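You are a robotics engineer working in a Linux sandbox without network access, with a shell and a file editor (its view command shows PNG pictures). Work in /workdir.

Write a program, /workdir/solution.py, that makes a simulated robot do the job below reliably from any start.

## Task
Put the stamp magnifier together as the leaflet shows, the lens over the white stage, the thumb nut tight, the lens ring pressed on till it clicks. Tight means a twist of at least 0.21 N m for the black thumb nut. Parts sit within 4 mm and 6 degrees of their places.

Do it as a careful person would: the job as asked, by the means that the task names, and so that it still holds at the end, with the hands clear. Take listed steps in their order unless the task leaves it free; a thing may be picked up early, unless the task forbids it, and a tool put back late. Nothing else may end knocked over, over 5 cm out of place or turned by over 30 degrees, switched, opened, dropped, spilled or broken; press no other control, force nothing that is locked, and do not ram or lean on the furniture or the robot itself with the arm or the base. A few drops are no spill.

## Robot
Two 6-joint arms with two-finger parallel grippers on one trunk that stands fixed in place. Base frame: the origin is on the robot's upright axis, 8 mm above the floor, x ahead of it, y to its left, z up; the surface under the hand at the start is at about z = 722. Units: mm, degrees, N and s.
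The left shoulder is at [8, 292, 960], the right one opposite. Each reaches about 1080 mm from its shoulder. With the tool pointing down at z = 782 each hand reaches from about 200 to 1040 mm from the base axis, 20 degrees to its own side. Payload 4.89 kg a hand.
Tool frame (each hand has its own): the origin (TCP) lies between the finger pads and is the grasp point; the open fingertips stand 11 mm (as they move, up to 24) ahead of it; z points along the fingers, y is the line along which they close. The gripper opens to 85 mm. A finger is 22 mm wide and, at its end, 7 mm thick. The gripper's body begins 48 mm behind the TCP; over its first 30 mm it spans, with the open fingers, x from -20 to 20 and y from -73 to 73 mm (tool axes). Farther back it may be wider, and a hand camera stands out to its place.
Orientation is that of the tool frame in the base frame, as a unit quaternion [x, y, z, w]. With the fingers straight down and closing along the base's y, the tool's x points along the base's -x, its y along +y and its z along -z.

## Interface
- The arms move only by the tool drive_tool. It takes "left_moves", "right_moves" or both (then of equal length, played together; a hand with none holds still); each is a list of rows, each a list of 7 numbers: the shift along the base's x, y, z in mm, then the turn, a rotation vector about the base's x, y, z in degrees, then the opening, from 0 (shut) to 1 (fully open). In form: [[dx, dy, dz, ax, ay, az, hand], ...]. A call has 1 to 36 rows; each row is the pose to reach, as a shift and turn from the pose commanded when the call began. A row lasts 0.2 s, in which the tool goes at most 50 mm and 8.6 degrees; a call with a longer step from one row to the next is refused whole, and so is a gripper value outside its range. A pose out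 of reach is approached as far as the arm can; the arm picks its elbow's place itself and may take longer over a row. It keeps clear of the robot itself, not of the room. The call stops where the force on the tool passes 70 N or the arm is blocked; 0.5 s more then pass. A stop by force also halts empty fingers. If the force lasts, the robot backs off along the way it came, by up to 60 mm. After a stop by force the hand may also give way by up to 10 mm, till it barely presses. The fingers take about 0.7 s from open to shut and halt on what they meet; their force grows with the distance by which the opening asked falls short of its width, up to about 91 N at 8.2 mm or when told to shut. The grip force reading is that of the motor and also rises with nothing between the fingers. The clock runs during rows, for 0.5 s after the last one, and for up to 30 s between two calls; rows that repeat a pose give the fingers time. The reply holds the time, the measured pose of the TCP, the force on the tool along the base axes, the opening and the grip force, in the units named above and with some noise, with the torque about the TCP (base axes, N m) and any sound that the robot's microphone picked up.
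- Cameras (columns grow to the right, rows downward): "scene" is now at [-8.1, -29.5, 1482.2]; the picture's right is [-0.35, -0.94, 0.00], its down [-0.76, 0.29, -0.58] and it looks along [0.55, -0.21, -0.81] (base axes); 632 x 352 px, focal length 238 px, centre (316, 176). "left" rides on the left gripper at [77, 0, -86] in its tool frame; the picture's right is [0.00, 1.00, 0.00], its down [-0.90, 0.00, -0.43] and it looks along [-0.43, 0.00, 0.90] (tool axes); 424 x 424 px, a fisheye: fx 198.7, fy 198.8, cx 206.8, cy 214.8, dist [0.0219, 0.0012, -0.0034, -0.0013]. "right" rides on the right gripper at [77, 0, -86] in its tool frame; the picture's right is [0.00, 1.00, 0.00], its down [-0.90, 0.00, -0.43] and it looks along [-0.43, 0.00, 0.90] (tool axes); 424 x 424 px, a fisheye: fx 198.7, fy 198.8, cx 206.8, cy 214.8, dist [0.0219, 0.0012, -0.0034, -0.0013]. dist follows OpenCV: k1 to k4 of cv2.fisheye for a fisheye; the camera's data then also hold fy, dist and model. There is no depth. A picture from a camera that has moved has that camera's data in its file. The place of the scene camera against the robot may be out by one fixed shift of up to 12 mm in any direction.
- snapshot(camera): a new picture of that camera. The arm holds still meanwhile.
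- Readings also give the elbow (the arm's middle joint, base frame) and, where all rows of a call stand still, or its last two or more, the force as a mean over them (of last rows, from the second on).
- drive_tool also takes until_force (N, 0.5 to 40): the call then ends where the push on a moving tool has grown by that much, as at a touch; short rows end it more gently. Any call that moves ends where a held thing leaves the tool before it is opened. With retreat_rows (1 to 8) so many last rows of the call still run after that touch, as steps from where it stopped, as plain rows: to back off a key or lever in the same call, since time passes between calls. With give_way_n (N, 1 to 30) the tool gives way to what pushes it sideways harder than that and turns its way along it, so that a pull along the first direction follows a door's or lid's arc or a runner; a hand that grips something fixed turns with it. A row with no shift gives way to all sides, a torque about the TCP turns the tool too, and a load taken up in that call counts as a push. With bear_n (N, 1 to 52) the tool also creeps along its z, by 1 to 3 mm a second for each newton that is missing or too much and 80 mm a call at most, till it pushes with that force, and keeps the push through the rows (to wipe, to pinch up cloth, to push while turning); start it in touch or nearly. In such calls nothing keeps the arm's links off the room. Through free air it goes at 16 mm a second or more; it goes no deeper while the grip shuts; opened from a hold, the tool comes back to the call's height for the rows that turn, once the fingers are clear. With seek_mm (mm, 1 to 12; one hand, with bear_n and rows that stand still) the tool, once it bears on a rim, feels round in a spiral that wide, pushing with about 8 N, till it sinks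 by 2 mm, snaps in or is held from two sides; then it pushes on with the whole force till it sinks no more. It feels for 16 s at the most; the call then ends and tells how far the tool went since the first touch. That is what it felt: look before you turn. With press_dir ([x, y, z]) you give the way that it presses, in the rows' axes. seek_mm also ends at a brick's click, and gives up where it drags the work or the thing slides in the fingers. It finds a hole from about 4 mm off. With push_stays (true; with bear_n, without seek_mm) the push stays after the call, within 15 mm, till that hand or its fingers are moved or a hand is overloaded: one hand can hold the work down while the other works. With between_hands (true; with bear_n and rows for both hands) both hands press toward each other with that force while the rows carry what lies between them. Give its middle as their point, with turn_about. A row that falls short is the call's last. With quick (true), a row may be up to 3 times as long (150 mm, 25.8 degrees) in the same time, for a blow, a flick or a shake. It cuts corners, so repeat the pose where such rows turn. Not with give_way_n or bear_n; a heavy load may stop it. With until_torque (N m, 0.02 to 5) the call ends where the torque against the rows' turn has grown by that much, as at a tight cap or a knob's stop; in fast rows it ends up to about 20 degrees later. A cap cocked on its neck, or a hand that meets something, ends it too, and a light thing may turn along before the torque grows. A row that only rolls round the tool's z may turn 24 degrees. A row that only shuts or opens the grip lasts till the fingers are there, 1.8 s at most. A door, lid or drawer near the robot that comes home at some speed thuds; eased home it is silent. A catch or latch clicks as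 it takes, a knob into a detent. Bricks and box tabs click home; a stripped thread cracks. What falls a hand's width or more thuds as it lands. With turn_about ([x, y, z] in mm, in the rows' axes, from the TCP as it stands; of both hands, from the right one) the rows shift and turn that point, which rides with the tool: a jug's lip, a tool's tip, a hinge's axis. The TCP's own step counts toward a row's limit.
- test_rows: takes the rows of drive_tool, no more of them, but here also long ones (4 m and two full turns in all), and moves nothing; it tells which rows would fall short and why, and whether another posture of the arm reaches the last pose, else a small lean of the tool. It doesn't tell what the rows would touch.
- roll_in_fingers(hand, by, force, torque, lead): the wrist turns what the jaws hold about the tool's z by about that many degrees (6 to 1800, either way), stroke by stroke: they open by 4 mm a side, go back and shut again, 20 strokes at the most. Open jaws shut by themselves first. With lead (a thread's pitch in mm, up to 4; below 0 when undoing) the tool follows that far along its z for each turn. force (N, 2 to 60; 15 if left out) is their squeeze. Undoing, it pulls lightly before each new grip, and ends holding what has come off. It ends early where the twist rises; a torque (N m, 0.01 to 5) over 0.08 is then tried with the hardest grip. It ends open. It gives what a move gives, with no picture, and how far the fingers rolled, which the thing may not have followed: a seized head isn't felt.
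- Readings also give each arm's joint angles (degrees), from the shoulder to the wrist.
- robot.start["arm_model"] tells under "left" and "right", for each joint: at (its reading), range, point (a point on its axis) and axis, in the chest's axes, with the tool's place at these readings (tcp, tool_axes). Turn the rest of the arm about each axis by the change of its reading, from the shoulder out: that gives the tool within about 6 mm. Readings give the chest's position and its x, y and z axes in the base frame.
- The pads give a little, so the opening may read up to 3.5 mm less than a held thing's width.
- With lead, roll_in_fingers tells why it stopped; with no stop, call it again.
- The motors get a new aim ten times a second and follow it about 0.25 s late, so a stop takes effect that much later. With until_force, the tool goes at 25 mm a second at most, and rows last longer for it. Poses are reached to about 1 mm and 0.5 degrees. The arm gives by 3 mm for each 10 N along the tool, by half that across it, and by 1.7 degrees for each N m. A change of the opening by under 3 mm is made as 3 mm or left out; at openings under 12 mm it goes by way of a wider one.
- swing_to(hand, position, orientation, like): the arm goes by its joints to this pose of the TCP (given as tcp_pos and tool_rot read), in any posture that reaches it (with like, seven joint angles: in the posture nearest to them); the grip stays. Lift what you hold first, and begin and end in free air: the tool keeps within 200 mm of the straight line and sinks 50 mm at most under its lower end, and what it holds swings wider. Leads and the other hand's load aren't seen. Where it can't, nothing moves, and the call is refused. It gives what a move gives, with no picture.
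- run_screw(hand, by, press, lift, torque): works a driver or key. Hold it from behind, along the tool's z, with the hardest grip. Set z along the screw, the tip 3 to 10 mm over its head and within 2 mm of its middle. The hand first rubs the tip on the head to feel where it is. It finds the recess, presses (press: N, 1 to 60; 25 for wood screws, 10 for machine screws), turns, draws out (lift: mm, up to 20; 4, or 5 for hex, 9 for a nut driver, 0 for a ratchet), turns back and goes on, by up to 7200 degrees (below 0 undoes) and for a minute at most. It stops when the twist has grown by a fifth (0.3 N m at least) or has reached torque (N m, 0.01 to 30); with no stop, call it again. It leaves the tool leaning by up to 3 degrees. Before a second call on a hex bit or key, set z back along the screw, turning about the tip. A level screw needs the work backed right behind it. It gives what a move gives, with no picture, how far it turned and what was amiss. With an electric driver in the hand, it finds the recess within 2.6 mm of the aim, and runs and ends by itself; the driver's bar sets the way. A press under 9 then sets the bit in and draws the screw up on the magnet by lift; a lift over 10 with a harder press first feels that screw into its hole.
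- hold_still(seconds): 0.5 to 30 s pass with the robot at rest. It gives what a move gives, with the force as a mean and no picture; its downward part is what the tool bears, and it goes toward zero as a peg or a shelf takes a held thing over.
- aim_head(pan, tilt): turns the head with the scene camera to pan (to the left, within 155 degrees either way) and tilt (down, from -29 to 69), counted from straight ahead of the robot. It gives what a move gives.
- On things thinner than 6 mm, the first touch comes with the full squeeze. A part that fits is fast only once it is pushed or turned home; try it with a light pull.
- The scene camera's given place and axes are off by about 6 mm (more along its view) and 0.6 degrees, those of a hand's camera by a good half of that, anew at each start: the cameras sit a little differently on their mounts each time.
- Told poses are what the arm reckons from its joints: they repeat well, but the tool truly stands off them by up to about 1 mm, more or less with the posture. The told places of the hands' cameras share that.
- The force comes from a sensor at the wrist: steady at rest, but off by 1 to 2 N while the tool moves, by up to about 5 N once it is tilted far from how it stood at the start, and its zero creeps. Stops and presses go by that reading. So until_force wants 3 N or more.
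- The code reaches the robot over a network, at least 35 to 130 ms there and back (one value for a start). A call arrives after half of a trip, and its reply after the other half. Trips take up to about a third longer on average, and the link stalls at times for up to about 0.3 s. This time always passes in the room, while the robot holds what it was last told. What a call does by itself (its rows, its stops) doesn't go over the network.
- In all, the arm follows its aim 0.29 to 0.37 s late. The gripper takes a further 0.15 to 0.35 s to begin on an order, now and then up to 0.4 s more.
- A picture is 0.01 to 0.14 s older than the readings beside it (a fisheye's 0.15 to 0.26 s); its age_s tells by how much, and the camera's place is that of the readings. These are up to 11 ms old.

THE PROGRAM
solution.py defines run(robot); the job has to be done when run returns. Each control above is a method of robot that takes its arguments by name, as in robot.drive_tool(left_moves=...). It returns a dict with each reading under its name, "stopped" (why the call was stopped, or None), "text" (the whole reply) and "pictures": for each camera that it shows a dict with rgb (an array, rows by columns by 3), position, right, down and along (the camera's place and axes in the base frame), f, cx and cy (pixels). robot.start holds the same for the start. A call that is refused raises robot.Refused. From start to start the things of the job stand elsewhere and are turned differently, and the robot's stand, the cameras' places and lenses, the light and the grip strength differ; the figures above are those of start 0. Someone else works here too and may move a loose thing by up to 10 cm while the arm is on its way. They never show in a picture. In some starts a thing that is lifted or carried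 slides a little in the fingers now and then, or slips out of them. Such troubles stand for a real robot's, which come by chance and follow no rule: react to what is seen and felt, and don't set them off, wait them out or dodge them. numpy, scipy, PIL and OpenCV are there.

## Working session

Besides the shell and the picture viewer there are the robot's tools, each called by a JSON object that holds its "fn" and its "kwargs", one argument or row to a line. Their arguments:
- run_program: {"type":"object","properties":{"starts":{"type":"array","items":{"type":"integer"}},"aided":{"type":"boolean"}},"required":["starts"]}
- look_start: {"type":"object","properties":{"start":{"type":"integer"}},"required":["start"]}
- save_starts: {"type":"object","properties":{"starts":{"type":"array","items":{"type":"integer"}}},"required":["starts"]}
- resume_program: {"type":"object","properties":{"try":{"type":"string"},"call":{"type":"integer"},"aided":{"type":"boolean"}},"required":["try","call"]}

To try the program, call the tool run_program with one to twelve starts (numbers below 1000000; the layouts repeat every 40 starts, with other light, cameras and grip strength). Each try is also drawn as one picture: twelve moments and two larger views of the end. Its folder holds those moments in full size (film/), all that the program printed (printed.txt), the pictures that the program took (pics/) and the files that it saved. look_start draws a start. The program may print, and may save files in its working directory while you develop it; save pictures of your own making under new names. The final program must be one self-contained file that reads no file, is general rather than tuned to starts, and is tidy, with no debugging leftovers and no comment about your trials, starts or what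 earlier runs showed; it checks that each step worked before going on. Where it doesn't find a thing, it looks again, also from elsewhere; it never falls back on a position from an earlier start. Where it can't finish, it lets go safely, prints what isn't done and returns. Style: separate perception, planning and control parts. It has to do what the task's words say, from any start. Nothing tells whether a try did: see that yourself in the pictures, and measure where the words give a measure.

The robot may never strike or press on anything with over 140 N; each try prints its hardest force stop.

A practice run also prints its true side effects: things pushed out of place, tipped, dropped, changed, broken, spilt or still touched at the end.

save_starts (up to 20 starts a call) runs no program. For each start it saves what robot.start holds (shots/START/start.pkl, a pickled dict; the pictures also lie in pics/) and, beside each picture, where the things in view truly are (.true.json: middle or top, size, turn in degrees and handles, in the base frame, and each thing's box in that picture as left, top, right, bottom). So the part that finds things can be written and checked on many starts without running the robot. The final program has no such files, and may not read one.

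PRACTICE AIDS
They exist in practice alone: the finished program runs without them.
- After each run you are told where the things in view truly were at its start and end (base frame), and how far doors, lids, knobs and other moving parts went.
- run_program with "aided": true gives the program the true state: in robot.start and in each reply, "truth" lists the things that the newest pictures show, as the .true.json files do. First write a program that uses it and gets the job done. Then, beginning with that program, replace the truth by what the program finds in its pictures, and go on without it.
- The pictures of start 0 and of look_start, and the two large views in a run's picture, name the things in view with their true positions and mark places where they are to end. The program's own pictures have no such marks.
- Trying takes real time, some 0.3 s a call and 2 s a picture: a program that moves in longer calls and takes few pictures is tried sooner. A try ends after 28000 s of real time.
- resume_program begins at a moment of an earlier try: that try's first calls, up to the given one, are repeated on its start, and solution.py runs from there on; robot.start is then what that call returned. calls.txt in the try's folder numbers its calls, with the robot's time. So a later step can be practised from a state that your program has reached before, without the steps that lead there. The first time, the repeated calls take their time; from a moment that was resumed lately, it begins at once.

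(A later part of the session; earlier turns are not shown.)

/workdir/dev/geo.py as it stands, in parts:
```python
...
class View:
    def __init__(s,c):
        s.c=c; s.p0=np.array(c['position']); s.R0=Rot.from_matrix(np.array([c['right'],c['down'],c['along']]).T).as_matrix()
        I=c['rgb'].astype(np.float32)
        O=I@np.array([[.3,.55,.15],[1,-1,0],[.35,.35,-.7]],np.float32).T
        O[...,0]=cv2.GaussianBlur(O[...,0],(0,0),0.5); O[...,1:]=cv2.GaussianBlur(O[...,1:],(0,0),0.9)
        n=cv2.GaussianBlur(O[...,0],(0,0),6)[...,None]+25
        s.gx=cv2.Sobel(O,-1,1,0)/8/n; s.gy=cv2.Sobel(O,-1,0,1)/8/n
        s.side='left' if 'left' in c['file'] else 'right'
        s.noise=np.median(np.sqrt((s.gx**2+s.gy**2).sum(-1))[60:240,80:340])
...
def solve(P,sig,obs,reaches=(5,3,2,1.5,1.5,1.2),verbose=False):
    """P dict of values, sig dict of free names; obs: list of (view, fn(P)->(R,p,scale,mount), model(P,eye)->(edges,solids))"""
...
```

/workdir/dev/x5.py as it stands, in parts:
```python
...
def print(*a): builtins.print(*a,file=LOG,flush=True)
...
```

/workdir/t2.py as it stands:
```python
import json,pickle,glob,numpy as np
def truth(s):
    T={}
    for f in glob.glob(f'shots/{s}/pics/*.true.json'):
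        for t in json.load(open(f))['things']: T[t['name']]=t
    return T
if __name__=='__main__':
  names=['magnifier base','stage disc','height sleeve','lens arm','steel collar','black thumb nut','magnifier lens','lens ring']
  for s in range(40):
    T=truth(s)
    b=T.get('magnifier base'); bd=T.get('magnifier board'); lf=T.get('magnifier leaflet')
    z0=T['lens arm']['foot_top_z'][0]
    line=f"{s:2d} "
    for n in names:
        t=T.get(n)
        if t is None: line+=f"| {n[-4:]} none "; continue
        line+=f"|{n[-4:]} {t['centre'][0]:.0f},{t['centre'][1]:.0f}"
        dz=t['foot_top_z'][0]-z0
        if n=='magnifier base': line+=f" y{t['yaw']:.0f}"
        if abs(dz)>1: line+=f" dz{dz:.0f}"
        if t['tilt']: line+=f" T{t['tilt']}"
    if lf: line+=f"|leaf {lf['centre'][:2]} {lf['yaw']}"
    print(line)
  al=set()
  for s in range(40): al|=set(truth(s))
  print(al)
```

View /workdir/pics/a.png

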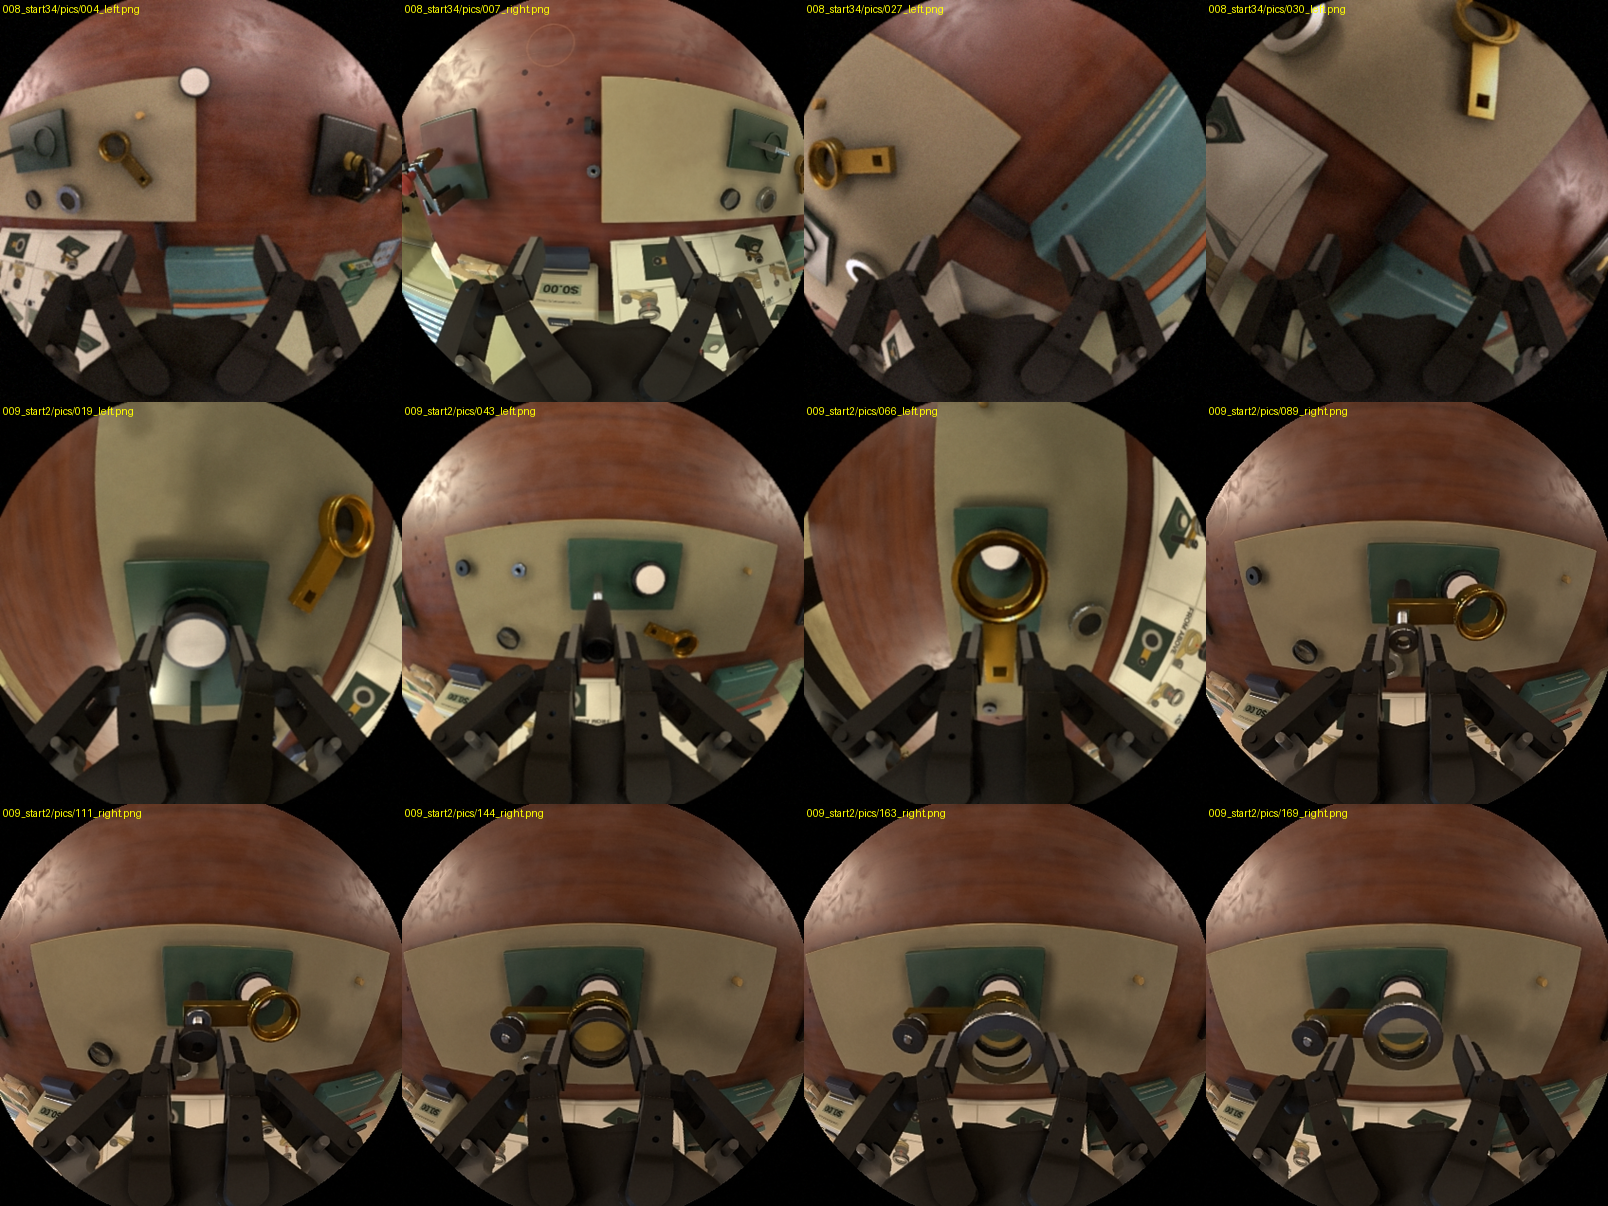

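```bash
cd /workdir && cat > build.sh <<'E'
#!/bin/sh
cd /workdir
python - <<'P'
import glob
open('dev/sol.py','w').write('\n\n'.join(open(f).read().rstrip('\n')+'\n' for f in sorted(glob.glob('src/*.py'))))
P
E
chmod +x build.sh
cat > src/10_geometry.py <<'E'
"""Assemble the stamp magnifier with a two-armed robot.

The program has five parts: models of the kit and of the hand, perception, planning, control and
the job itself. Lengths are in mm and angles in degrees; a pose is a 4 x 4 matrix. Unless said
otherwise, poses are in the bench frame: its origin lies on the board under the middle of the
magnifier's base, x points away from the robot, y from the post to the seat and z up.
"""

import itertools
from dataclasses import dataclass

import cv2
import numpy as np
from numpy.lib.stride_tricks import sliding_window_view
from scipy.spatial.transform import Rotation


# ==================================================================================================
# Geometry
# ==================================================================================================

UP = np.array([0.0, 0.0, 1.0])


def shift(x=0.0, y=0.0, z=0.0):
    pose = np.eye(4)
    pose[:3, 3] = x, y, z
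    return pose


def turn(x=0.0, y=0.0, z=0.0):
    """The pose that turns by this rotation vector."""
    pose = np.eye(4)
    pose[:3, :3] = cv2.Rodrigues(np.radians([x, y, z]))[0]
    return pose


def inverse(pose):
    return np.linalg.inv(pose)


def carry(pose, points):
    """Points (n x 3) moved by a pose, or by each of a stack of poses."""
    return points @ np.swapaxes(pose[..., :3, :3], -1, -2) + pose[..., None, :3, 3]


def length(vectors):
    return np.sqrt(np.einsum("...i,...i", vectors, vectors))


def unit(vectors):
    return vectors / (length(vectors)[..., None] + 1e-12)


def rotation_vector(pose):
    return Rotation.from_matrix(pose[:3, :3]).as_rotvec(degrees=True)


def angle_between(first, second):
    return float(np.degrees(np.arccos(np.clip(first @ second, -1, 1))))


def turn_onto(source, target):
    """The shortest turn that takes one unit vector to another."""
    axis = np.cross(source, target)
    if length(axis) < 1e-9:
        axis = np.cross(source, np.eye(3)[np.argmin(abs(source))])
    return turn(*unit(axis) * angle_between(source, target))


def tilt_of(pose):
    return angle_between(pose[:3, 2], UP)


def wrap(angle):
    return (angle + 180) % 360 - 180


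def grid(*axes):
    """All combinations of the values along the axes, as an array of points."""
    return np.stack(np.meshgrid(*axes, indexing="ij"), -1).astype(float)
E
cat > src/20_models.py <<'E'
# ==================================================================================================
# Models
# ==================================================================================================

EDGE_SPACING = 3.5      # between the sampled points of an edge
GRAZE = 0.4             # a sight line may cut this deep into a solid and still pass


def slab(start, step, low, high):
    """The stretch of the lines start + t * step that lies between two bounds."""
    step = np.where(abs(step) < 1e-9, 1e-9, step)
    first, second = (low - start) / step, (high - start) / step
    return np.minimum(first, second), np.maximum(first, second)


def line_samples(start, end, size):
    """Points and tangents along straight edges of the given size."""
    count = int(np.clip(size / EDGE_SPACING, 2, 60))
    share = ((np.arange(count) + 1) / (count + 1))[:, None]
    points = start[..., None, :] + share * (end - start)[..., None, :]
    return np.concatenate(np.broadcast_arrays(points, unit(end - start)[..., None, :]), -1)


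class Tube:
    """An upright hollow cylinder; a full one if its bore radius is 0."""

    def __init__(self, bore, radius, bottom, top, x=0.0, y=0.0):
        self.bore, self.radius, self.bottom, self.top = bore, radius, bottom, top
        self.axis = np.array([x, y, 0.0])

    def circle(self, radius, height, spacing):
        angle = np.linspace(0, 2 * np.pi, max(10, int(2 * np.pi * radius / spacing)), False)
        cos, sin, zero = np.cos(angle), np.sin(angle), 0 * angle
        return np.c_[self.axis + np.c_[radius * cos, radius * sin, zero + height], -sin, cos, zero]

    def creases(self, spacing=EDGE_SPACING):
        return np.vstack([self.circle(radius, height, spacing)
                          for radius in (self.radius, self.bore) if radius
                          for height in (self.bottom, self.top)])

    def outlines(self, eyes):
        """The two sides of the cylinder as each of the eyes sees them."""
        offset = eyes[:, :2] - self.axis[:2]
        bearing = np.arctan2(offset[:, 1], offset[:, 0])
        spread = np.arccos(self.radius / np.maximum(length(offset), self.radius))
        sides = [self.axis + self.radius * np.c_[np.cos(angle), np.sin(angle), 0 * angle]
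                 for angle in (bearing - spread, bearing + spread)]
        return [line_samples(side + self.bottom * UP, side + self.top * UP, self.top - self.bottom)
                for side in sides]

    def skin(self, spacing):
        heights = np.linspace(self.bottom, self.top, 3 + int((self.top - self.bottom) / spacing))
        rings = [(self.radius, height) for height in heights]
        rings += [((self.bore + self.radius) / 2, height) for height in (self.bottom, self.top)]
        return np.vstack([self.circle(*ring, spacing)[:, :3] for ring in rings])

    def distance(self, points):
        radial = length(points[..., :2] - self.axis[:2])
        across = radial - self.radius
        if self.bore:
            across = np.maximum(across, self.bore - radial)
        along = np.maximum(self.bottom - points[..., 2], points[..., 2] - self.top)
        return np.where(np.minimum(across, along) > 0, np.hypot(across, along),
                        np.maximum(across, along))

    def blocks(self, points, sight):
        """Whether the solid lies on the lines from the points to points + sight."""
        start, step = points[..., :2] - self.axis[:2], sight[..., :2]
        square = length(step) ** 2 + 1e-9
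        nearest = -np.einsum("...i,...i", start, step) / square
        miss = length(start) ** 2 - nearest ** 2 * square
        enter, leave = slab(points[..., 2], sight[..., 2], self.bottom + GRAZE, self.top - GRAZE)
        chord = np.sqrt(np.maximum((self.radius - GRAZE) ** 2 - miss, 0) / square)
        enter = np.maximum(np.maximum(enter, nearest - chord), 0)
        leave = np.minimum(np.minimum(leave, nearest + chord), 1)
        chord = np.sqrt(np.maximum((self.bore + GRAZE) ** 2 - miss, 0) / square)
        return (enter < leave) & ((enter < nearest - chord) | (leave > nearest + chord))


class Box:
    """A block along the axes."""

    def __init__(self, x0, x1, y0, y1, z0, z1):
        self.low, self.high = np.sort(np.array([[x0, y0, z0], [x1, y1, z1]], float), 0)
        self.corners = grid(*zip(self.low, self.high)).reshape(-1, 3)

    def creases(self):
        return np.vstack([line_samples(start, end, length(end - start))
                          for start, end in itertools.combinations(self.corners, 2)
                          if np.count_nonzero(start != end) == 1])

    def outlines(self, eyes):
        return []

    def skin(self, spacing):
        points = grid(*[np.linspace(low, high, 2 + int((high - low) / spacing))
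                        for low, high in zip(self.low, self.high)]).reshape(-1, 3)
        return points[self.distance(points) > -1e-6]

    def distance(self, points):
        beyond = np.maximum(self.low - points, points - self.high)
        deepest = np.maximum(np.maximum(beyond[..., 0], beyond[..., 1]), beyond[..., 2])
        return length(np.maximum(beyond, 0)) + np.minimum(deepest, 0)

    def blocks(self, points, sight):
        enter, leave = slab(points, sight, self.low + GRAZE, self.high - GRAZE)
        return np.maximum(enter.max(-1), 0) < np.minimum(leave.min(-1), 1)


class Shape:
    """A union of solids."""

    def __init__(self, *solids):
        self.solids = solids
        self.creases = np.vstack([solid.creases() for solid in solids])

    def edges(self, eyes):
        """For each eye, the points and tangents of all edges, whether hidden or not."""
        edges = [np.broadcast_to(self.creases, (len(eyes), *self.creases.shape))]
        edges += [outline for solid in self.solids for outline in solid.outlines(eyes)]
        return np.split(np.concatenate(edges, 1), 2, -1)

    def hides(self, points, eyes):
        sight = eyes[..., None, :] - points
        return np.any([solid.blocks(points, sight) for solid in self.solids], 0)

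    def distance(self, points):
        return np.min([solid.distance(points) for solid in self.solids], 0)


class Part(Shape):
    """A loose part. Its frame has z along its axis, 0 at its foot; its first solid is gripped."""

    def __init__(self, name, finish, solids, home, entry, cover, reversible=False):
        super().__init__(*solids)
        self.name, self.finish, self.body = name, finish, solids[0]
        self.home = home                # its pose in the finished magnifier
        self.entry = entry              # how far over its home it first meets what takes it
        self.cover = cover              # how much of its foot the fingers must leave free
        self.reversible = reversible    # whether either end may be up
        self.round = isinstance(self.body, Tube)
        self.skin = np.vstack([solid.skin(5) for solid in solids])
        self.height = self.skin[:, 2].max()
        self.radius = self.skin[:, 1].max()
        self.middle = self.height / 2 * UP

    def centre(self, pose):
        return carry(pose, self.middle[None])[..., 0, :]


class Kit:
    """The magnifier kit. Its proportions are fixed; its scale has to be measured."""

    def __init__(self, scale):
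        def tube(*sizes):
            return Tube(*np.multiply(sizes, scale))

        def box(*sizes):
            return Box(*np.multiply(sizes, scale))

        def part(name, finish, solids, y, z, entry, cover, reversible=False):
            return Part(name, finish, solids, shift(0, y * scale, z * scale), entry * scale,
                        cover * scale, reversible)

        seat, post = 32.0, -40.0
        self.scale = scale
        self.board = box(-80, 170, -310, 310, -14, 0)
        self.plate = box(-54, 54, -82, 82, 4, 13.5)
        fixed = (self.board, self.plate, tube(25.5, 30.5, 13.5, 19.5, 0, seat),
                 box(-5, 5, post - 5, post + 5, 13.5, 85), tube(0, 3.8, 85, 111, 0, post))
        self.landmarks = Shape(*fixed)
        self.bench = Shape(*fixed, tube(0, 5, 0, 14, -30, 240))
        self.table_height = self.board.low[2]
        self.disc = part("stage disc", "enamel", [tube(20, 24, 0, 15), tube(0, 20.5, 0, 15)],
                         seat, 13.8, 6, 7)
        self.sleeve = part("height sleeve", "black", [tube(7.3, 10.8, 0, 60)],
                           post, 13.8, 97, 36, True)
        self.arm = part("lens arm", "brass",
                        [box(-10.7, 10.7, -85, -23, 0, 14), tube(22.3, 25.8, 0, 20),
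                         tube(17.6, 22.8, 0, 13.5), box(-5.2, 5.2, -77.2, -66.8, 0, 14)],
                        seat, 73.8, 37, 1.5)
        self.collar = part("steel collar", "steel", [tube(4.3, 11, 0, 9)], post, 86.5, 25, 2, True)
        self.nut = part("black thumb nut", "black", [tube(4, 14, 5, 15), tube(4, 8.6, 0, 5.5)],
                        post, 95, 16, 5)
        self.lens = part("magnifier lens", "black", [tube(18.7, 22, 0, 14)], seat, 86.5, 7, 8, True)
        self.ring = part("lens ring", "steel", [tube(26.3, 29.5, 0, 17), tube(18.3, 29, 14, 17)],
                         seat, 87, 14, 4)
        self.parts = (self.disc, self.sleeve, self.arm, self.collar, self.nut, self.lens, self.ring)

    def ground(self, places):
        """The height of what carries a thing at these places: base plate, board or table."""
        def over(box):
            return np.all((places[..., :2] > box.low[:2]) & (places[..., :2] < box.high[:2]), -1)

        return np.select([over(self.plate), over(self.board)], [self.plate.high[2], 0.0],
                         self.table_height)


FULL_OPENING = 85.0
PAD_HALF_WIDTH = 11.0
CAMERA_ON_TOOL = np.array([77.0, 0.0, -86.0])
DOWN = turn(y=180)      # the tool pointing down, with its camera toward the robot


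def fingertip(opening):
    """How far the fingertips stand ahead of the TCP; the fingers swing on parallel links."""
    return np.sqrt(57.15 ** 2 - (opening / 2 - 5) ** 2) - 32.1


def finger_boxes(opening):
    """Blocks round the fingers and their links, in the tool frame."""
    tip, pad = fingertip(opening), opening / 2
    boxes = [Box(-20, 20, -70, 70, -90, -54)]
    for side in (-1, 1):
        boxes += [Box(-11, 11, side * pad, side * (pad + 8), tip - 21, tip),
                  Box(-12, 12, side * pad, side * (pad + 17), tip - 39, tip - 21),
                  Box(-19, 19, side * pad, side * (pad + 31), tip - 55, tip - 39),
                  Box(-19, 19, side * pad / 2, side * min(pad + 45, 73), -54, tip - 55)]
    return boxes
E
cat > src/30_perception.py <<'E'
# ==================================================================================================
# Perception
# ==================================================================================================

OPPONENT = np.float32([[0.3, 0.55, 0.15], [1, -1, 0], [0.35, 0.35, -0.7]])
FISHEYE_RADIUS = 208    # pixels of the image circle that are of use
USUAL_SCALE = 0.96


@dataclass
class Calibration:
    """What one arm has measured: where the bench stands, and how its camera really sits."""
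    bench: np.ndarray   # the bench frame in the robot's base frame
    mount: np.ndarray   # the true camera frame in the told one


class View:
    """A picture with its camera. A hand camera also needs the tool's pose and opening."""

    def __init__(self, picture, calibration, tool=None, opening=FULL_OPENING):
        self.picture, self.calibration = picture, calibration
        axes = np.array([picture[name] for name in ("right", "down", "along")]).T
        self.told = shift(*picture["position"])
        self.told[:3, :3] = Rotation.from_matrix(axes).as_matrix()
        self.rgb = np.float32(picture["rgb"])
        self.clear = np.ones(self.rgb.shape[:2], np.uint8)
        if tool is not None:
            self.mask_hand(inverse(self.told @ calibration.mount) @ tool, opening)
        colour = self.rgb @ OPPONENT.T
        colour = np.dstack([cv2.GaussianBlur(colour[..., 0], (0, 0), 0.6),
                            cv2.GaussianBlur(colour[..., 1:], (0, 0), 1.0)])
        level = cv2.GaussianBlur(colour[..., 0], (0, 0), 6)[..., None] + 25
        self.slope_x = cv2.Sobel(colour, -1, 1, 0) / (8 * level)
        self.slope_y = cv2.Sobel(colour, -1, 0, 1) / (8 * level)
        xx, yy = (self.slope_x ** 2).sum(-1), (self.slope_y ** 2).sum(-1)
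        xy = (self.slope_x * self.slope_y).sum(-1)
        self.grain = float(5 * np.median((xx + yy)[self.clear > 0]) + 0.015 ** 2)
        # Per pixel: the doubled direction of the edge through it, and how sure that edge is.
        self.edge_map = np.dstack([xx - yy, 2 * xy, xx + yy]) / (xx + yy + self.grain)[..., None]

    def mask_hand(self, tool_in_camera, opening):
        self.clear[:] = 0
        centre = round(self.picture["cx"]), round(self.picture["cy"])
        cv2.circle(self.clear, centre, FISHEYE_RADIUS, 1, -1)
        for box in finger_boxes(opening):
            outline = cv2.convexHull(np.int32(self.pixels(carry(tool_in_camera, box.skin(12)))))
            cv2.fillConvexPoly(self.clear, outline, 0)
        self.clear = cv2.erode(self.clear, np.ones((5, 5), np.uint8), borderValue=0)

    @property
    def pose(self):
        return inverse(self.calibration.bench) @ self.told @ self.calibration.mount

    def pixels(self, points):
        """Where points of the camera's frame show in the picture."""
        lens = self.picture
        if lens.get("model") == "fisheye":
            radial = length(points[..., :2]) + 1e-9
            angle = np.arctan2(radial, points[..., 2])
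            gain = angle * np.polyval([*lens["dist"][::-1], 1], angle ** 2) / radial
        else:
            gain = 1 / np.maximum(points[..., 2], 1)
        focal = np.array([lens["f"], lens.get("fy", lens["f"])])
        return points[..., :2] * gain[..., None] * focal + [lens["cx"], lens["cy"]]

    def project(self, points):
        return self.pixels(carry(inverse(self.pose), points))

    def shows(self, pixels):
        return sample(self.clear, pixels, cv2.INTER_NEAREST) > 0

    def trace(self, shape, in_camera):
        """A shape's edges for a stack of poses: points, pixels, normals and which are in sight."""
        eyes = inverse(in_camera)[:, :3, 3]
        points, tangents = shape.edges(eyes)
        pixels = self.pixels(carry(in_camera, points))
        along = self.pixels(carry(in_camera, points + 0.1 * tangents)) - pixels
        side_on = length(np.cross(tangents, unit(eyes[:, None] - points))) > 0.25
        in_sight = side_on & self.shows(pixels) & ~shape.hides(points, eyes)
        return points, pixels, unit(along)[..., ::-1] * [-1, 1], in_sight

    def match(self, pixels, normals, reach):
        """For each model point, the way along its normal to the best edge, and its quality."""
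        steps = np.arange(-reach - 0.5, reach + 0.51, 0.25)
        line = pixels[:, None] + steps[:, None] * normals[:, None]
        slope_x = sample(self.slope_x, line, cv2.INTER_CUBIC)
        slope_y = sample(self.slope_y, line, cv2.INTER_CUBIC)
        across = slope_x * normals[:, 0, None, None] + slope_y * normals[:, 1, None, None]
        across = cv2.GaussianBlur((across ** 2).sum(-1), (5, 1), 1.2)
        total = cv2.GaussianBlur((slope_x ** 2 + slope_y ** 2).sum(-1), (5, 1), 1.2)[:, 1:-1]
        before, here, after, steps = across[:, :-2], across[:, 1:-1], across[:, 2:], steps[1:-1]
        quality = np.clip((4 * here - 3 * total) / (total + self.grain), 0, 1)
        quality *= (here > before) & (here >= after)
        choice = np.argmax(quality * here ** 0.25 * np.exp(-(steps / reach) ** 2), 1)
        best = np.arange(len(choice)), choice
        fine = (before - after)[best] / (2 * (before - 2 * here + after)[best] - 1e-12)
        return steps[choice] + 0.25 * np.clip(fine, -1, 1), quality[best]


def sample(image, pixels, method=cv2.INTER_LINEAR):
    """The image's values at an array of pixels."""
    rows = np.float32(pixels).reshape(-1, pixels.shape[-2], 2)
    return cv2.remap(image, rows, None, method).reshape(pixels.shape[:-1] + image.shape[2:])


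def fit_edges(shape, views, in_camera, spread, reaches, occluders=()):
    """Adjust some values, 0 at first, until a shape's edges lie on those of the pictures.

    in_camera(view, values) is the shape's pose in a camera's frame, spread tells how far each value
    is expected to be off, and each reach (in pixels) makes one round of matching. Returns the
    values and, for each view, the number of edge points in sight and how many of them were met.
    """
    spread = np.array(spread, float)
    values = np.zeros(len(spread))
    sighted, met = np.zeros((2, len(views)))
    for reach in reaches:
        rows = []
        for index, view in enumerate(views):
            pose = in_camera(view, values)
            points, pixels, normals, in_sight = (item[0] for item in view.trace(shape, pose[None]))
            for other, other_pose in occluders:
                camera = inverse(other_pose) @ view.pose
                in_sight &= ~other.hides(carry(camera @ pose, points), camera[:3, 3])
            if not in_sight.any():
                continue
            points, pixels, normals = points[in_sight], pixels[in_sight], normals[in_sight]
            nudged = np.array([in_camera(view, values + step) for step in np.diag(spread) * 1e-3])
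            effect = ((view.pixels(carry(nudged, points)) - pixels) * normals).sum(-1).T / 1e-3
            rows.append((effect, *view.match(pixels, normals, reach), np.full(len(points), index)))
        if not rows:
            break
        effect, gap, quality, owner = (np.concatenate(column) for column in zip(*rows))
        step = np.zeros(len(spread))
        for _ in range(5):
            weight = 2 * quality / (1 + ((gap - effect @ step) / (0.3 * reach)) ** 2)
            step = np.linalg.solve(effect.T @ (effect * weight[:, None]) + np.eye(len(spread)),
                                   effect.T @ (weight * gap) - values / spread)
        values = values + step * spread
        sighted = np.bincount(owner, minlength=len(views))
        met = np.bincount(owner, quality * np.exp(-0.5 * (gap - effect @ step) ** 2), len(views))
    return values, sighted, met


# ---- The bench -----------------------------------------------------------------------------------

def spot_bench(views, height):
    """Look for a green plate on a pale board on brown wood, at about this height.

    Returns the bench frame in the robot's base frame, good to a centimetre or two.
    """
    kit, cell = Kit(USUAL_SCALE), 5.0
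    floor = grid(np.arange(150, 1250, cell), np.arange(-850, 850, cell), [height])[:, :, 0]
    maps = []
    for view in views:
        pixels = view.pixels(carry(inverse(view.told), floor))
        colour, seen = np.log(sample(view.rgb, pixels) + 8), np.float32(view.shows(pixels))
        maps.append(np.dstack([colour[..., 0] - colour[..., 1], colour[..., 1], seen])
                    * seen[..., None])
    offsets = grid(*[np.arange(-72, 73) * cell] * 2, [0])[:, :, 0]
    best = -np.inf, None
    for yaw in range(-30, 31, 3):
        local = carry(turn(z=-yaw), offsets)[..., :2]
        plate, board = (np.maximum(box.low[:2] - local, local - box.high[:2]).max(-1)
                        for box in (kit.plate, kit.board))
        zones = (plate < 0, (plate > 0) & (plate < 22), (board < 0) & (board > -22),
                 (board > 0) & (board < 22))
        score = 0
        for layers in maps:
            sums = [cv2.filter2D(layers, -1, np.float32(zone / zone.sum()),
                                 borderType=cv2.BORDER_CONSTANT) for zone in zones]
            green, near, rim, wood = (item[..., :2] / (item[..., 2:] + 1e-3) for item in sums)
            contrasts = np.dstack([near - green, (wood - rim) * [1, -1]])
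            seen = np.min([item[..., 2] for item in sums], 0).clip(0)
            score = score + seen * contrasts.clip(0).prod(-1) ** 0.25
        if score.max() > best[0]:
            best = score.max(), shift(*floor.reshape(-1, 3)[score.argmax()]) @ turn(z=yaw)
    return best[1]


def calibrate(calibration, views, scale, reaches, place, mount=(1e-3, 1e-3), size=1e-6):
    """Fit the board and the base to one hand's views, and update its calibration.

    place (sideways, height, yaw), mount (shift, turn) and size tell how far these may be off.
    Returns the kit's scale and the share of the edges that was met.
    """
    def bench(values):
        return calibration.bench @ shift(*values[:3]) @ turn(z=values[3])

    def camera(values):
        return calibration.mount @ shift(*values[4:7]) @ turn(*values[7:10])

    def in_camera(view, values):
        stretch = np.diag([1 + values[10]] * 3 + [1])
        return inverse(view.told @ camera(values)) @ bench(values) @ stretch

    spread = [place[0], *place, *np.repeat(mount, 3), size]
    values, sighted, met = fit_edges(Kit(scale).landmarks, views, in_camera, spread, reaches)
    calibration.bench, calibration.mount = bench(values), camera(values)
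    return scale * (1 + values[10]), met.sum() / max(sighted.sum(), 1)
E
./build.sh
cat > dev/d.py <<'E'
import sys,glob,json,pickle,time,numpy as np,cv2
sys.path[:0]=['/workdir','/workdir/dev']
from PIL import Image
from sol import *
import sol
from t2 import truth
np.set_printoptions(precision=2,suppress=True,linewidth=170)
CAM=np.eye(4); CAM[:3,:3]=Rotation.from_matrix(np.array([[0,1,0],[-.9025,0,-.4306],[-.4306,0,.9025]]).T).as_matrix(); CAM[:3,3]=77,0,-86
def loadpic(f):
    c=json.load(open(f[:-3]+'json')); c['rgb']=np.array(Image.open(f).convert('RGB')); c['file']=f; return c
def load(f,cal,opening=85):
    c=loadpic(f)
    if 'scene' in f: return View(c,cal)
    T=shift(*c['position']); T[:3,:3]=Rotation.from_matrix(np.array([c['right'],c['down'],c['along']]).T).as_matrix()
    return View(c,cal,T@inverse(CAM),opening)
def true_bench(T):
    b=T['magnifier base']; return shift(*b['centre'][:2],b['foot_top_z'][0])@turn(z=b['yaw']+90)
def err(A,B):
    D=inverse(B)@A; return np.r_[D[:3,3],rotation_vector(D)]
def draw(v,items,size=424,box=None,pad=10,mask=False):
    P=[]
    for shape,pose in items:
        _,px,n,ok=(i[0] for i in v.trace(shape,(inverse(v.pose)@pose)[None]))
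        if ok.any(): d,w=v.match(px[ok],n[ok],1.5); P+=list(zip(px[ok],d,w))
    if box is None or not P: lo=np.zeros(2);h=424
    elif box=='fit': px=np.array([p[0] for p in P]); h=(px.max(0)-px.min(0)).max()+2*pad; lo=(px.max(0)+px.min(0)-h)/2
    else: lo=np.array(box[:2],float); h=box[2]
    k=size/h; M=np.array([[k,0,-lo[0]*k],[0,k,-lo[1]*k]]); rgb=((v.rgb/255.)**.7*255).astype(np.uint8)
    if mask: rgb[v.clear==0,2]=160
    im=cv2.warpAffine(rgb,M,(size,size),flags=cv2.INTER_CUBIC)
    for p,dd,ww in P:
        q=(p-lo)*k; cv2.circle(im,(int(round(q[0])),int(round(q[1]))),1 if k>1.5 else 0,(0,255,0) if ww>.3 and abs(dd)<.8 else (255,0,0),-1)
    return im
def label(im,t): cv2.putText(im,t,(2,11),cv2.FONT_HERSHEY_SIMPLEX,.4,(255,255,0),1); return im
def sheet(ims,cols,out='pics/a.png'):
    while len(ims)%cols: ims.append(ims[0]*0)
    Image.fromarray(np.vstack([np.hstack(ims[i:i+cols]) for i in range(0,len(ims),cols)])).save(out)
E
cat > dev/t_spot.py <<'E'
from d import *
E=[]
for s in range(40):
    T=truth(s); cal=Calibration(np.eye(4),np.eye(4))
    V=[load(f'shots/{s}/pics/000_{c}.png',cal) for c in ('scene','left','right')]
    S=pickle.load(open(f'shots/{s}/start.pkl','rb'))
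    if 'magnifier base' not in T: continue
    t=time.time(); B=spot_bench(V,744); B0=spot_bench(V[:1],744); e=err(B,true_bench(T))[[0,1,2,5]]; e0=err(B0,true_bench(T))[[0,1,2,5]]
    E.append([*e,*e0,*carry(inverse(true_bench(T)),np.array([S['left_tcp_pos'],S['right_tcp_pos']])).ravel()])
E=np.array(E); print(E.min(0),E.max(0),time.time()-t,sep='\n')
E
python dev/t_spot.py
```

```text
[ -14.93   -5.31   -9.     -3.    -24.91   -8.94   -9.     -3.   -246.41  162.26  244.7  -254.22 -416.18  242.1 ]
[  9.75   7.59  10.     2.    27.13  14.66  10.     2.   130.9  410.11 346.3  100.69 -34.23 346.8 ]
3.1532275676727295
```

```bash
cd /workdir && cat > dev/t_cal.py <<'E'
from d import *
out={}; ims=[]
for s in (34,25,39,15):
    T=truth(s); f=sorted(glob.glob(f'runs/008_start{s}/pics/*.png')); cal=Calibration(np.eye(4),np.eye(4))
    B=spot_bench([load(x,cal) for x in f[:3]],744); st=T['magnifier board']['size'][0]/620
    for side in ('left','right'):
        t=time.time(); cal=Calibration(B.copy(),np.eye(4)); V=[load(x,cal) for x in f[3:] if side in x][:5]
        sc,q0=calibrate(cal,V,USUAL_SCALE,(16,12,8,5),(10,10,2),size=.03)
        sc,q=calibrate(cal,V,sc,(5,4,3,2,1.5),(5,5,1),(3,.4),.02)
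        print(s,side,err(cal.bench,true_bench(T))[[0,1,2,5]],err(cal.mount,np.eye(4)),round(sc/st,4),round(q0,2),round(q,2),round(time.time()-t,1),np.sqrt(V[0].grain).round(3))
        out[s,side]=cal,sc
    K=Kit(sc); ims+=[draw(V[2],[(K.bench,np.eye(4))],424,mask=True),draw(V[3],[(K.bench,np.eye(4))],424,(120,90,180))]
pickle.dump(out,open('dev/cal.pkl','wb'))
sheet(ims,4)
E
python dev/t_cal.py
```

```text
34 left [-0.5   0.27 -6.82  0.09] [ 1.44 -2.81 -2.33 -0.13  0.16 -0.15] 1.0024 0.48 0.63 0.7 0.044
34 right [ 0.2   0.33 -4.34  0.21] [-3.94 -0.81 -0.67  0.01 -0.37 -0.21] 1.0021 0.46 0.7 0.7 0.034
25 left [-0.08  0.64 -4.29  0.23] [ 1.76  1.53  0.75 -0.15  0.22 -0.  ] 1.0002 0.53 0.67 0.6 0.043
25 right [-0.43  0.99 -5.51  0.29] [ 1.73 -0.07 -0.46  0.11 -0.38 -0.1 ] 1.0008 0.63 0.7 0.7 0.034
39 left [ 0.1   0.18 -6.13 -0.51] [-1.85  2.68  3.43 -0.37  0.13 -0.12] 1.0001 0.33 0.65 0.5 0.037
39 right [ 1.04  0.79 -1.97 -0.33] [ 0.28  1.88  1.74  0.02  0.3  -0.22] 1.003 0.54 0.67 0.6 0.04
15 left [ 0.28 -0.26 -0.68  0.29] [ 2.16  2.49  2.29 -0.27 -0.23  0.06] 1.0024 0.39 0.59 0.6 0.048
15 right [0.36 0.16 0.17 0.48] [0.79 4.07 3.13 0.2  0.11 0.13] 1.0024 0.4 0.67 0.5 0.037
```

View /workdir/pics/a.png

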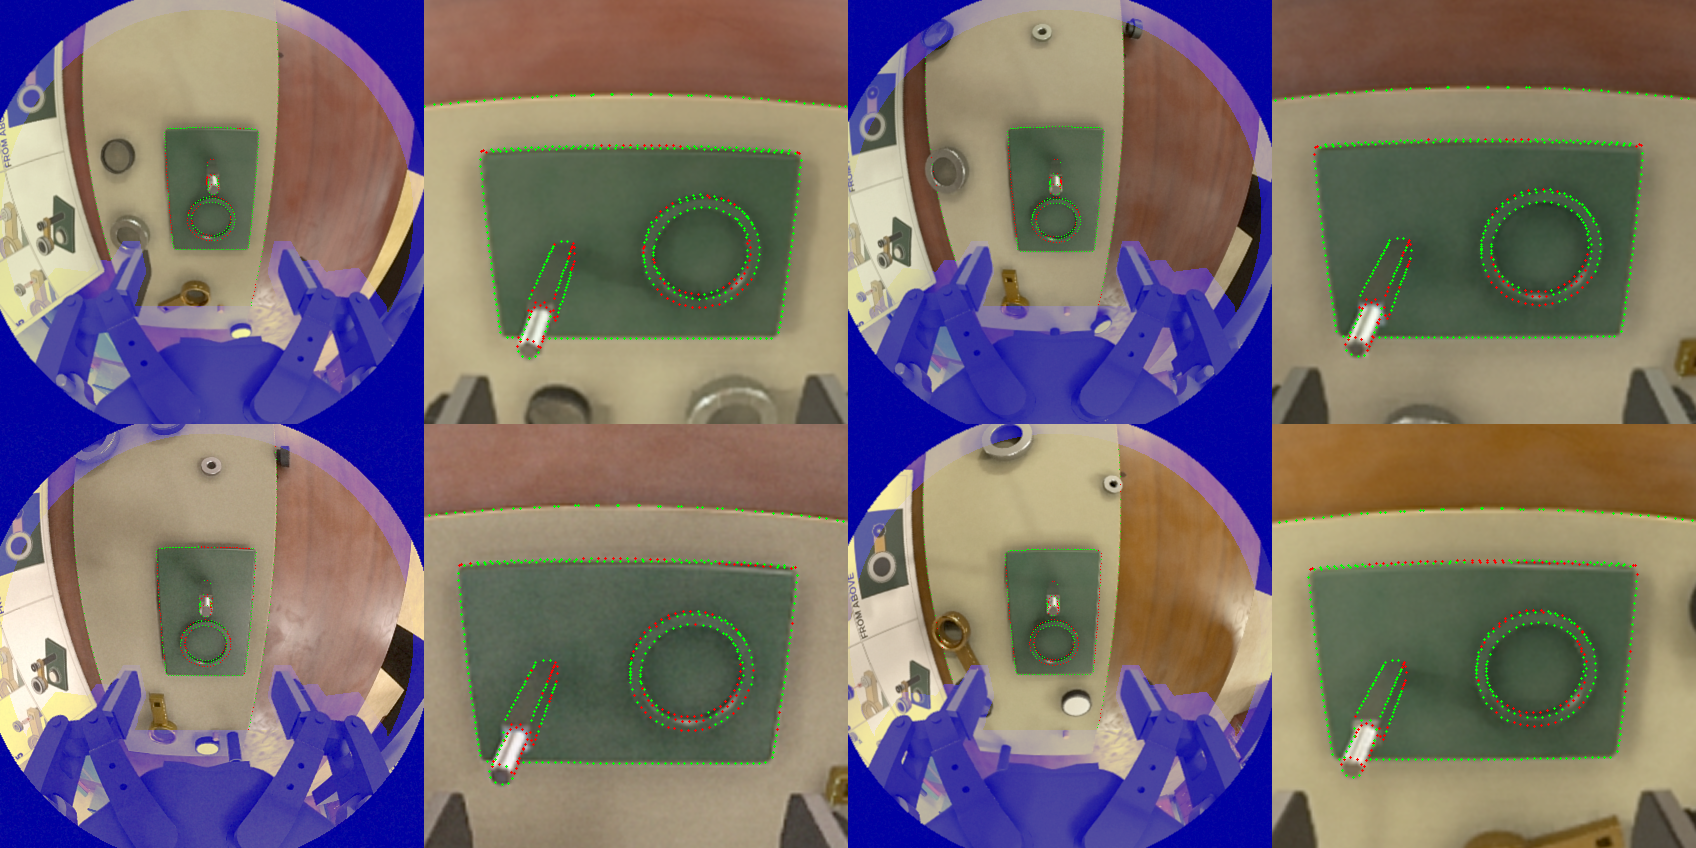

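```bash
cd /workdir && sed -i 's/FISHEYE_RADIUS = 208 /FISHEYE_RADIUS = 220 /' src/30_perception.py && sed -i 's/boxes = \[Box(-20, 20, -70, 70, -90, -54)\]/boxes = [Box(-20, 20, -70, 70, -90, -64)]/; s/Box(-19, 19, side \* pad \/ 2, side \* min(pad + 45, 73), -54, tip - 55)/Box(-19, 19, side * pad \/ 1.5, side * min(pad + 45, 73), -64, tip - 55)/' src/20_models.py
cat > src/35_parts.py <<'E'
# ---- The parts -----------------------------------------------------------------------------------

WORK_AREA = Box(-230, 215, -450, 450, 0, 1)
LEANS = (12, 25, 40, 55, 72, 90)
FLAT = 5.0              # a part that leans less than this lies on a face or on its side


@dataclass
class Sighting:
    """A part's pose, and how well the pictures bear it out (0 to 1)."""
    pose: np.ndarray
    score: float


def attitudes(part, upright):
    """A stack of the turns in which a part may lie."""
    if not part.round:
        return np.array([turn(z=yaw) @ turn(y=roll) for roll in ([0] if upright else [0, 180])
                         for yaw in range(0, 360, 6)])
    tilts = [0] if upright else [0, *LEANS]
    if not (upright or part.reversible):
        tilts += [180 - tilt for tilt in tilts[:-1]]
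    step = 10 if part.height > 2 * part.radius else 20
    return np.array([turn(z=yaw) @ turn(y=tilt) for tilt in tilts for yaw in
                     np.linspace(0, 360, 1 + int(360 * np.sin(np.radians(tilt)) / step), False)])


def lies_flat(pose):
    return abs((tilt_of(pose) + 45) % 90 - 45) < FLAT


def felt_colour(kit, view):
    pixels = view.project(kit.board.skin(25) * [0.9, 0.9, 0])
    shown = view.shows(pixels)
    return np.median(sample(view.rgb, pixels)[shown] if shown.sum() > 20
                     else view.rgb[view.clear > 0], 0)


def surface_tones(kit, part, pose, views):
    """Brightness, redness and yellowness of a part's visible surface, as logs against the felt."""
    tones = [np.zeros((0, 3))]
    for view in views:
        pixels = view.project(carry(pose, part.skin))
        shown = view.shows(pixels) & ~part.hides(part.skin, (inverse(pose) @ view.pose)[:3, 3])
        tones.append(np.log((sample(view.rgb, pixels)[shown] + 4) / (felt_colour(kit, view) + 4)))
    red, green, blue = np.vstack(tones).T
    return green, red - green, green - blue


def refine(kit, part, pose, views, spread, occluders=(), reaches=(3, 2, 1.5)):
    """Fit a part that is roughly known; spread is its doubt in shift and turn, six values."""
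    pivot = shift(*part.centre(pose))

    def moved(values):
        return pivot @ shift(*values[:3]) @ turn(*values[3:]) @ inverse(pivot) @ pose

    cameras = {view: inverse(view.pose) for view in views}
    values, sighted, met = fit_edges(part, views, lambda view, v: cameras[view] @ moved(v), spread,
                                     reaches, [(kit.bench, np.eye(4)), *occluders])
    return Sighting(moved(values), met.sum() / (sighted.sum() + 10))


def scan(kit, part, turns, place, radius, views):
    """For each turn, the resting pose near a place in which most edges agree, and how many do."""
    offsets = grid(*[np.arange(-radius, radius + 0.1, 1.5)] * 2, [0]).reshape(-1, 3)
    places = offsets[length(offsets) <= radius] + [place[0], place[1], 0]
    turns = turns @ shift(*-part.middle)
    skin = carry(turns, part.skin)
    drop = skin[..., 2].min(1)
    foot = (skin[..., 2] < drop[:, None] + 0.3)[..., None]
    contact = (skin * foot).sum(1) / foot.sum(1)
    centres = places + (kit.ground(places + contact[:, None]) - drop[:, None])[..., None] * UP
    poses = turns.copy()
    poses[:, :3, 3] += centres.mean(1)
    votes, counts = np.zeros(centres.shape[:2]), np.full(len(turns), 10.0)
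    for view in views:
        _, pixels, normals, in_sight = view.trace(part, inverse(view.pose) @ poses)
        moves = np.float32(view.project(centres) - view.project(centres.mean(1, keepdims=True)))
        for index in np.flatnonzero(in_sight.any(1)):
            x, y = normals[index, in_sight[index]].T
            found = sample(view.edge_map,
                           np.float32(pixels[index, in_sight[index]]) + moves[index, :, None])
            votes[index] += np.tensordot(found, np.float32(np.c_[x * x - y * y, 2 * x * y, 0 * x]))
            counts[index] += len(x)
    best = votes.argmax(1)
    poses = np.array([shift(*centres[index, best[index]]) for index in range(len(turns))]) @ turns
    return poses, votes.max(1) / counts


def find_spots(kit, views):
    """Places where edges of many directions gather, the likeliest first."""
    cell = 2.0
    floor = grid(*[np.arange(low, high, cell) for low, high in zip(WORK_AREA.low, WORK_AREA.high)])
    floor = floor[:, :, 0] + (kit.ground(floor[:, :, 0])[..., None] + 10) * UP
    radii = (15, 31)
    totals, weights = np.zeros((2, len(radii), *floor.shape[:2]), np.float32)
    for view in views:
        unknown = np.float32(view.clear)
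        _, pixels, _, in_sight = view.trace(kit.bench, inverse(view.pose)[None])
        for x, y in np.rint(pixels[in_sight]).astype(int):
            cv2.circle(unknown, (x, y), 3, 0, -1)
        strong = view.edge_map * (view.edge_map[..., 2] ** 3 * unknown)[..., None]
        pixels = view.project(floor)
        flat = sample(cv2.GaussianBlur(strong, (0, 0), 1), pixels)
        sight = view.pose[:3, 3] - floor
        weight = view.shows(pixels) * unit(sight)[..., 2] ** 4
        for index, radius in enumerate(radii):
            disc = cv2.getStructuringElement(cv2.MORPH_ELLIPSE, (radius, radius))
            mean = cv2.filter2D(flat, -1, np.float32(disc) / radius / 10)
            totals[index] += weight * (mean[..., 2] - length(mean[..., :2]))
            weights[index] += weight
    spots = []
    for gathered in totals / (weights + 0.1):
        gathered = cv2.GaussianBlur(gathered, (0, 0), 2)
        peaks = (gathered == cv2.dilate(gathered, np.ones((13, 13)))) & (gathered > 0.01)
        spots += zip(gathered[peaks], floor[peaks])
    find_spots.maps = totals / (weights + 0.1)
    return sorted(spots, key=lambda spot: -spot[0])
E
./build.sh
cat >> dev/d.py <<'E'
def pin(cal,z):
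    d=z-cal.bench[2,3]; cal.bench=shift(z=d)@cal.bench; cal.mount=inverse(CAM)@shift(z=-d)@CAM@cal.mount
def ds008(s):
    C=pickle.load(open('dev/cal.pkl','rb')); T=truth(s); f=sorted(glob.glob(f'runs/008_start{s}/pics/*.png'))[3:]; V={}
    for side in ('left','right'):
        cal,sc=C[s,side]; pin(cal,true_bench(T)[2,3]); V[side]=[load(x,cal) for x in f if side in x]
    P=[eval(l[l.index('{'):]) for l in open(f'runs/008_start{s}/printed.txt') if l.startswith('PIC')]
    return T,Kit(sc),V,cal.bench,list(zip(V['left'][5:]+V['right'][5:],P))
E
cat > dev/t_seed.py <<'E'
from d import *
ims=[]
for s in (34,25,39,15):
    T,K,V,B,_=ds008(s); t=time.time(); S=find_spots(K,V['left'][:5]+V['right'][:5]); print(s,len(S),round(time.time()-t,1),end=' ')
    for p in K.parts:
        c=carry(inverse(B),np.array([T[p.name]['centre']]))[0]; d=np.array([length(x[1][:2]-c[:2]) for x in S]); i=d.argmin(); print(f'{p.name[-4:]} #{i} d{d[i]:.0f} v{S[i][0]:.2f}',end=' | ')
    print()
    ims+=[cv2.resize(cv2.applyColorMap(np.uint8(np.clip(m*2,0,1)**.5*255),cv2.COLORMAP_INFERNO)[...,::-1],None,fx=1.5,fy=1.5) for m in find_spots.maps]
sheet(ims,2)
E
python dev/t_seed.py
```

```text
34 64 0.3 disc #4 d3 v0.38 | eeve #32 d21 v0.08 |  arm #12 d8 v0.24 | llar #5 d4 v0.37 |  nut #6 d4 v0.36 | lens #1 d2 v0.57 | ring #3 d2 v0.40 | 
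25 62 0.3 disc #2 d1 v0.44 | eeve #16 d4 v0.20 |  arm #8 d25 v0.32 | llar #7 d3 v0.32 |  nut #4 d3 v0.43 | lens #1 d2 v0.49 | ring #3 d7 v0.43 | 
39 73 0.3 disc #2 d3 v0.39 | eeve #10 d11 v0.27 |  arm #5 d27 v0.34 | llar #6 d2 v0.33 |  nut #13 d5 v0.23 | lens #1 d2 v0.49 | ring #3 d3 v0.38 | 
15 67 0.3 disc #1 d1 v0.55 | eeve #24 d8 v0.17 |  arm #11 d16 v0.29 | llar #10 d2 v0.29 |  nut #3 d4 v0.48 | lens #5 d1 v0.42 | ring #2 d4 v0.48 | 
```

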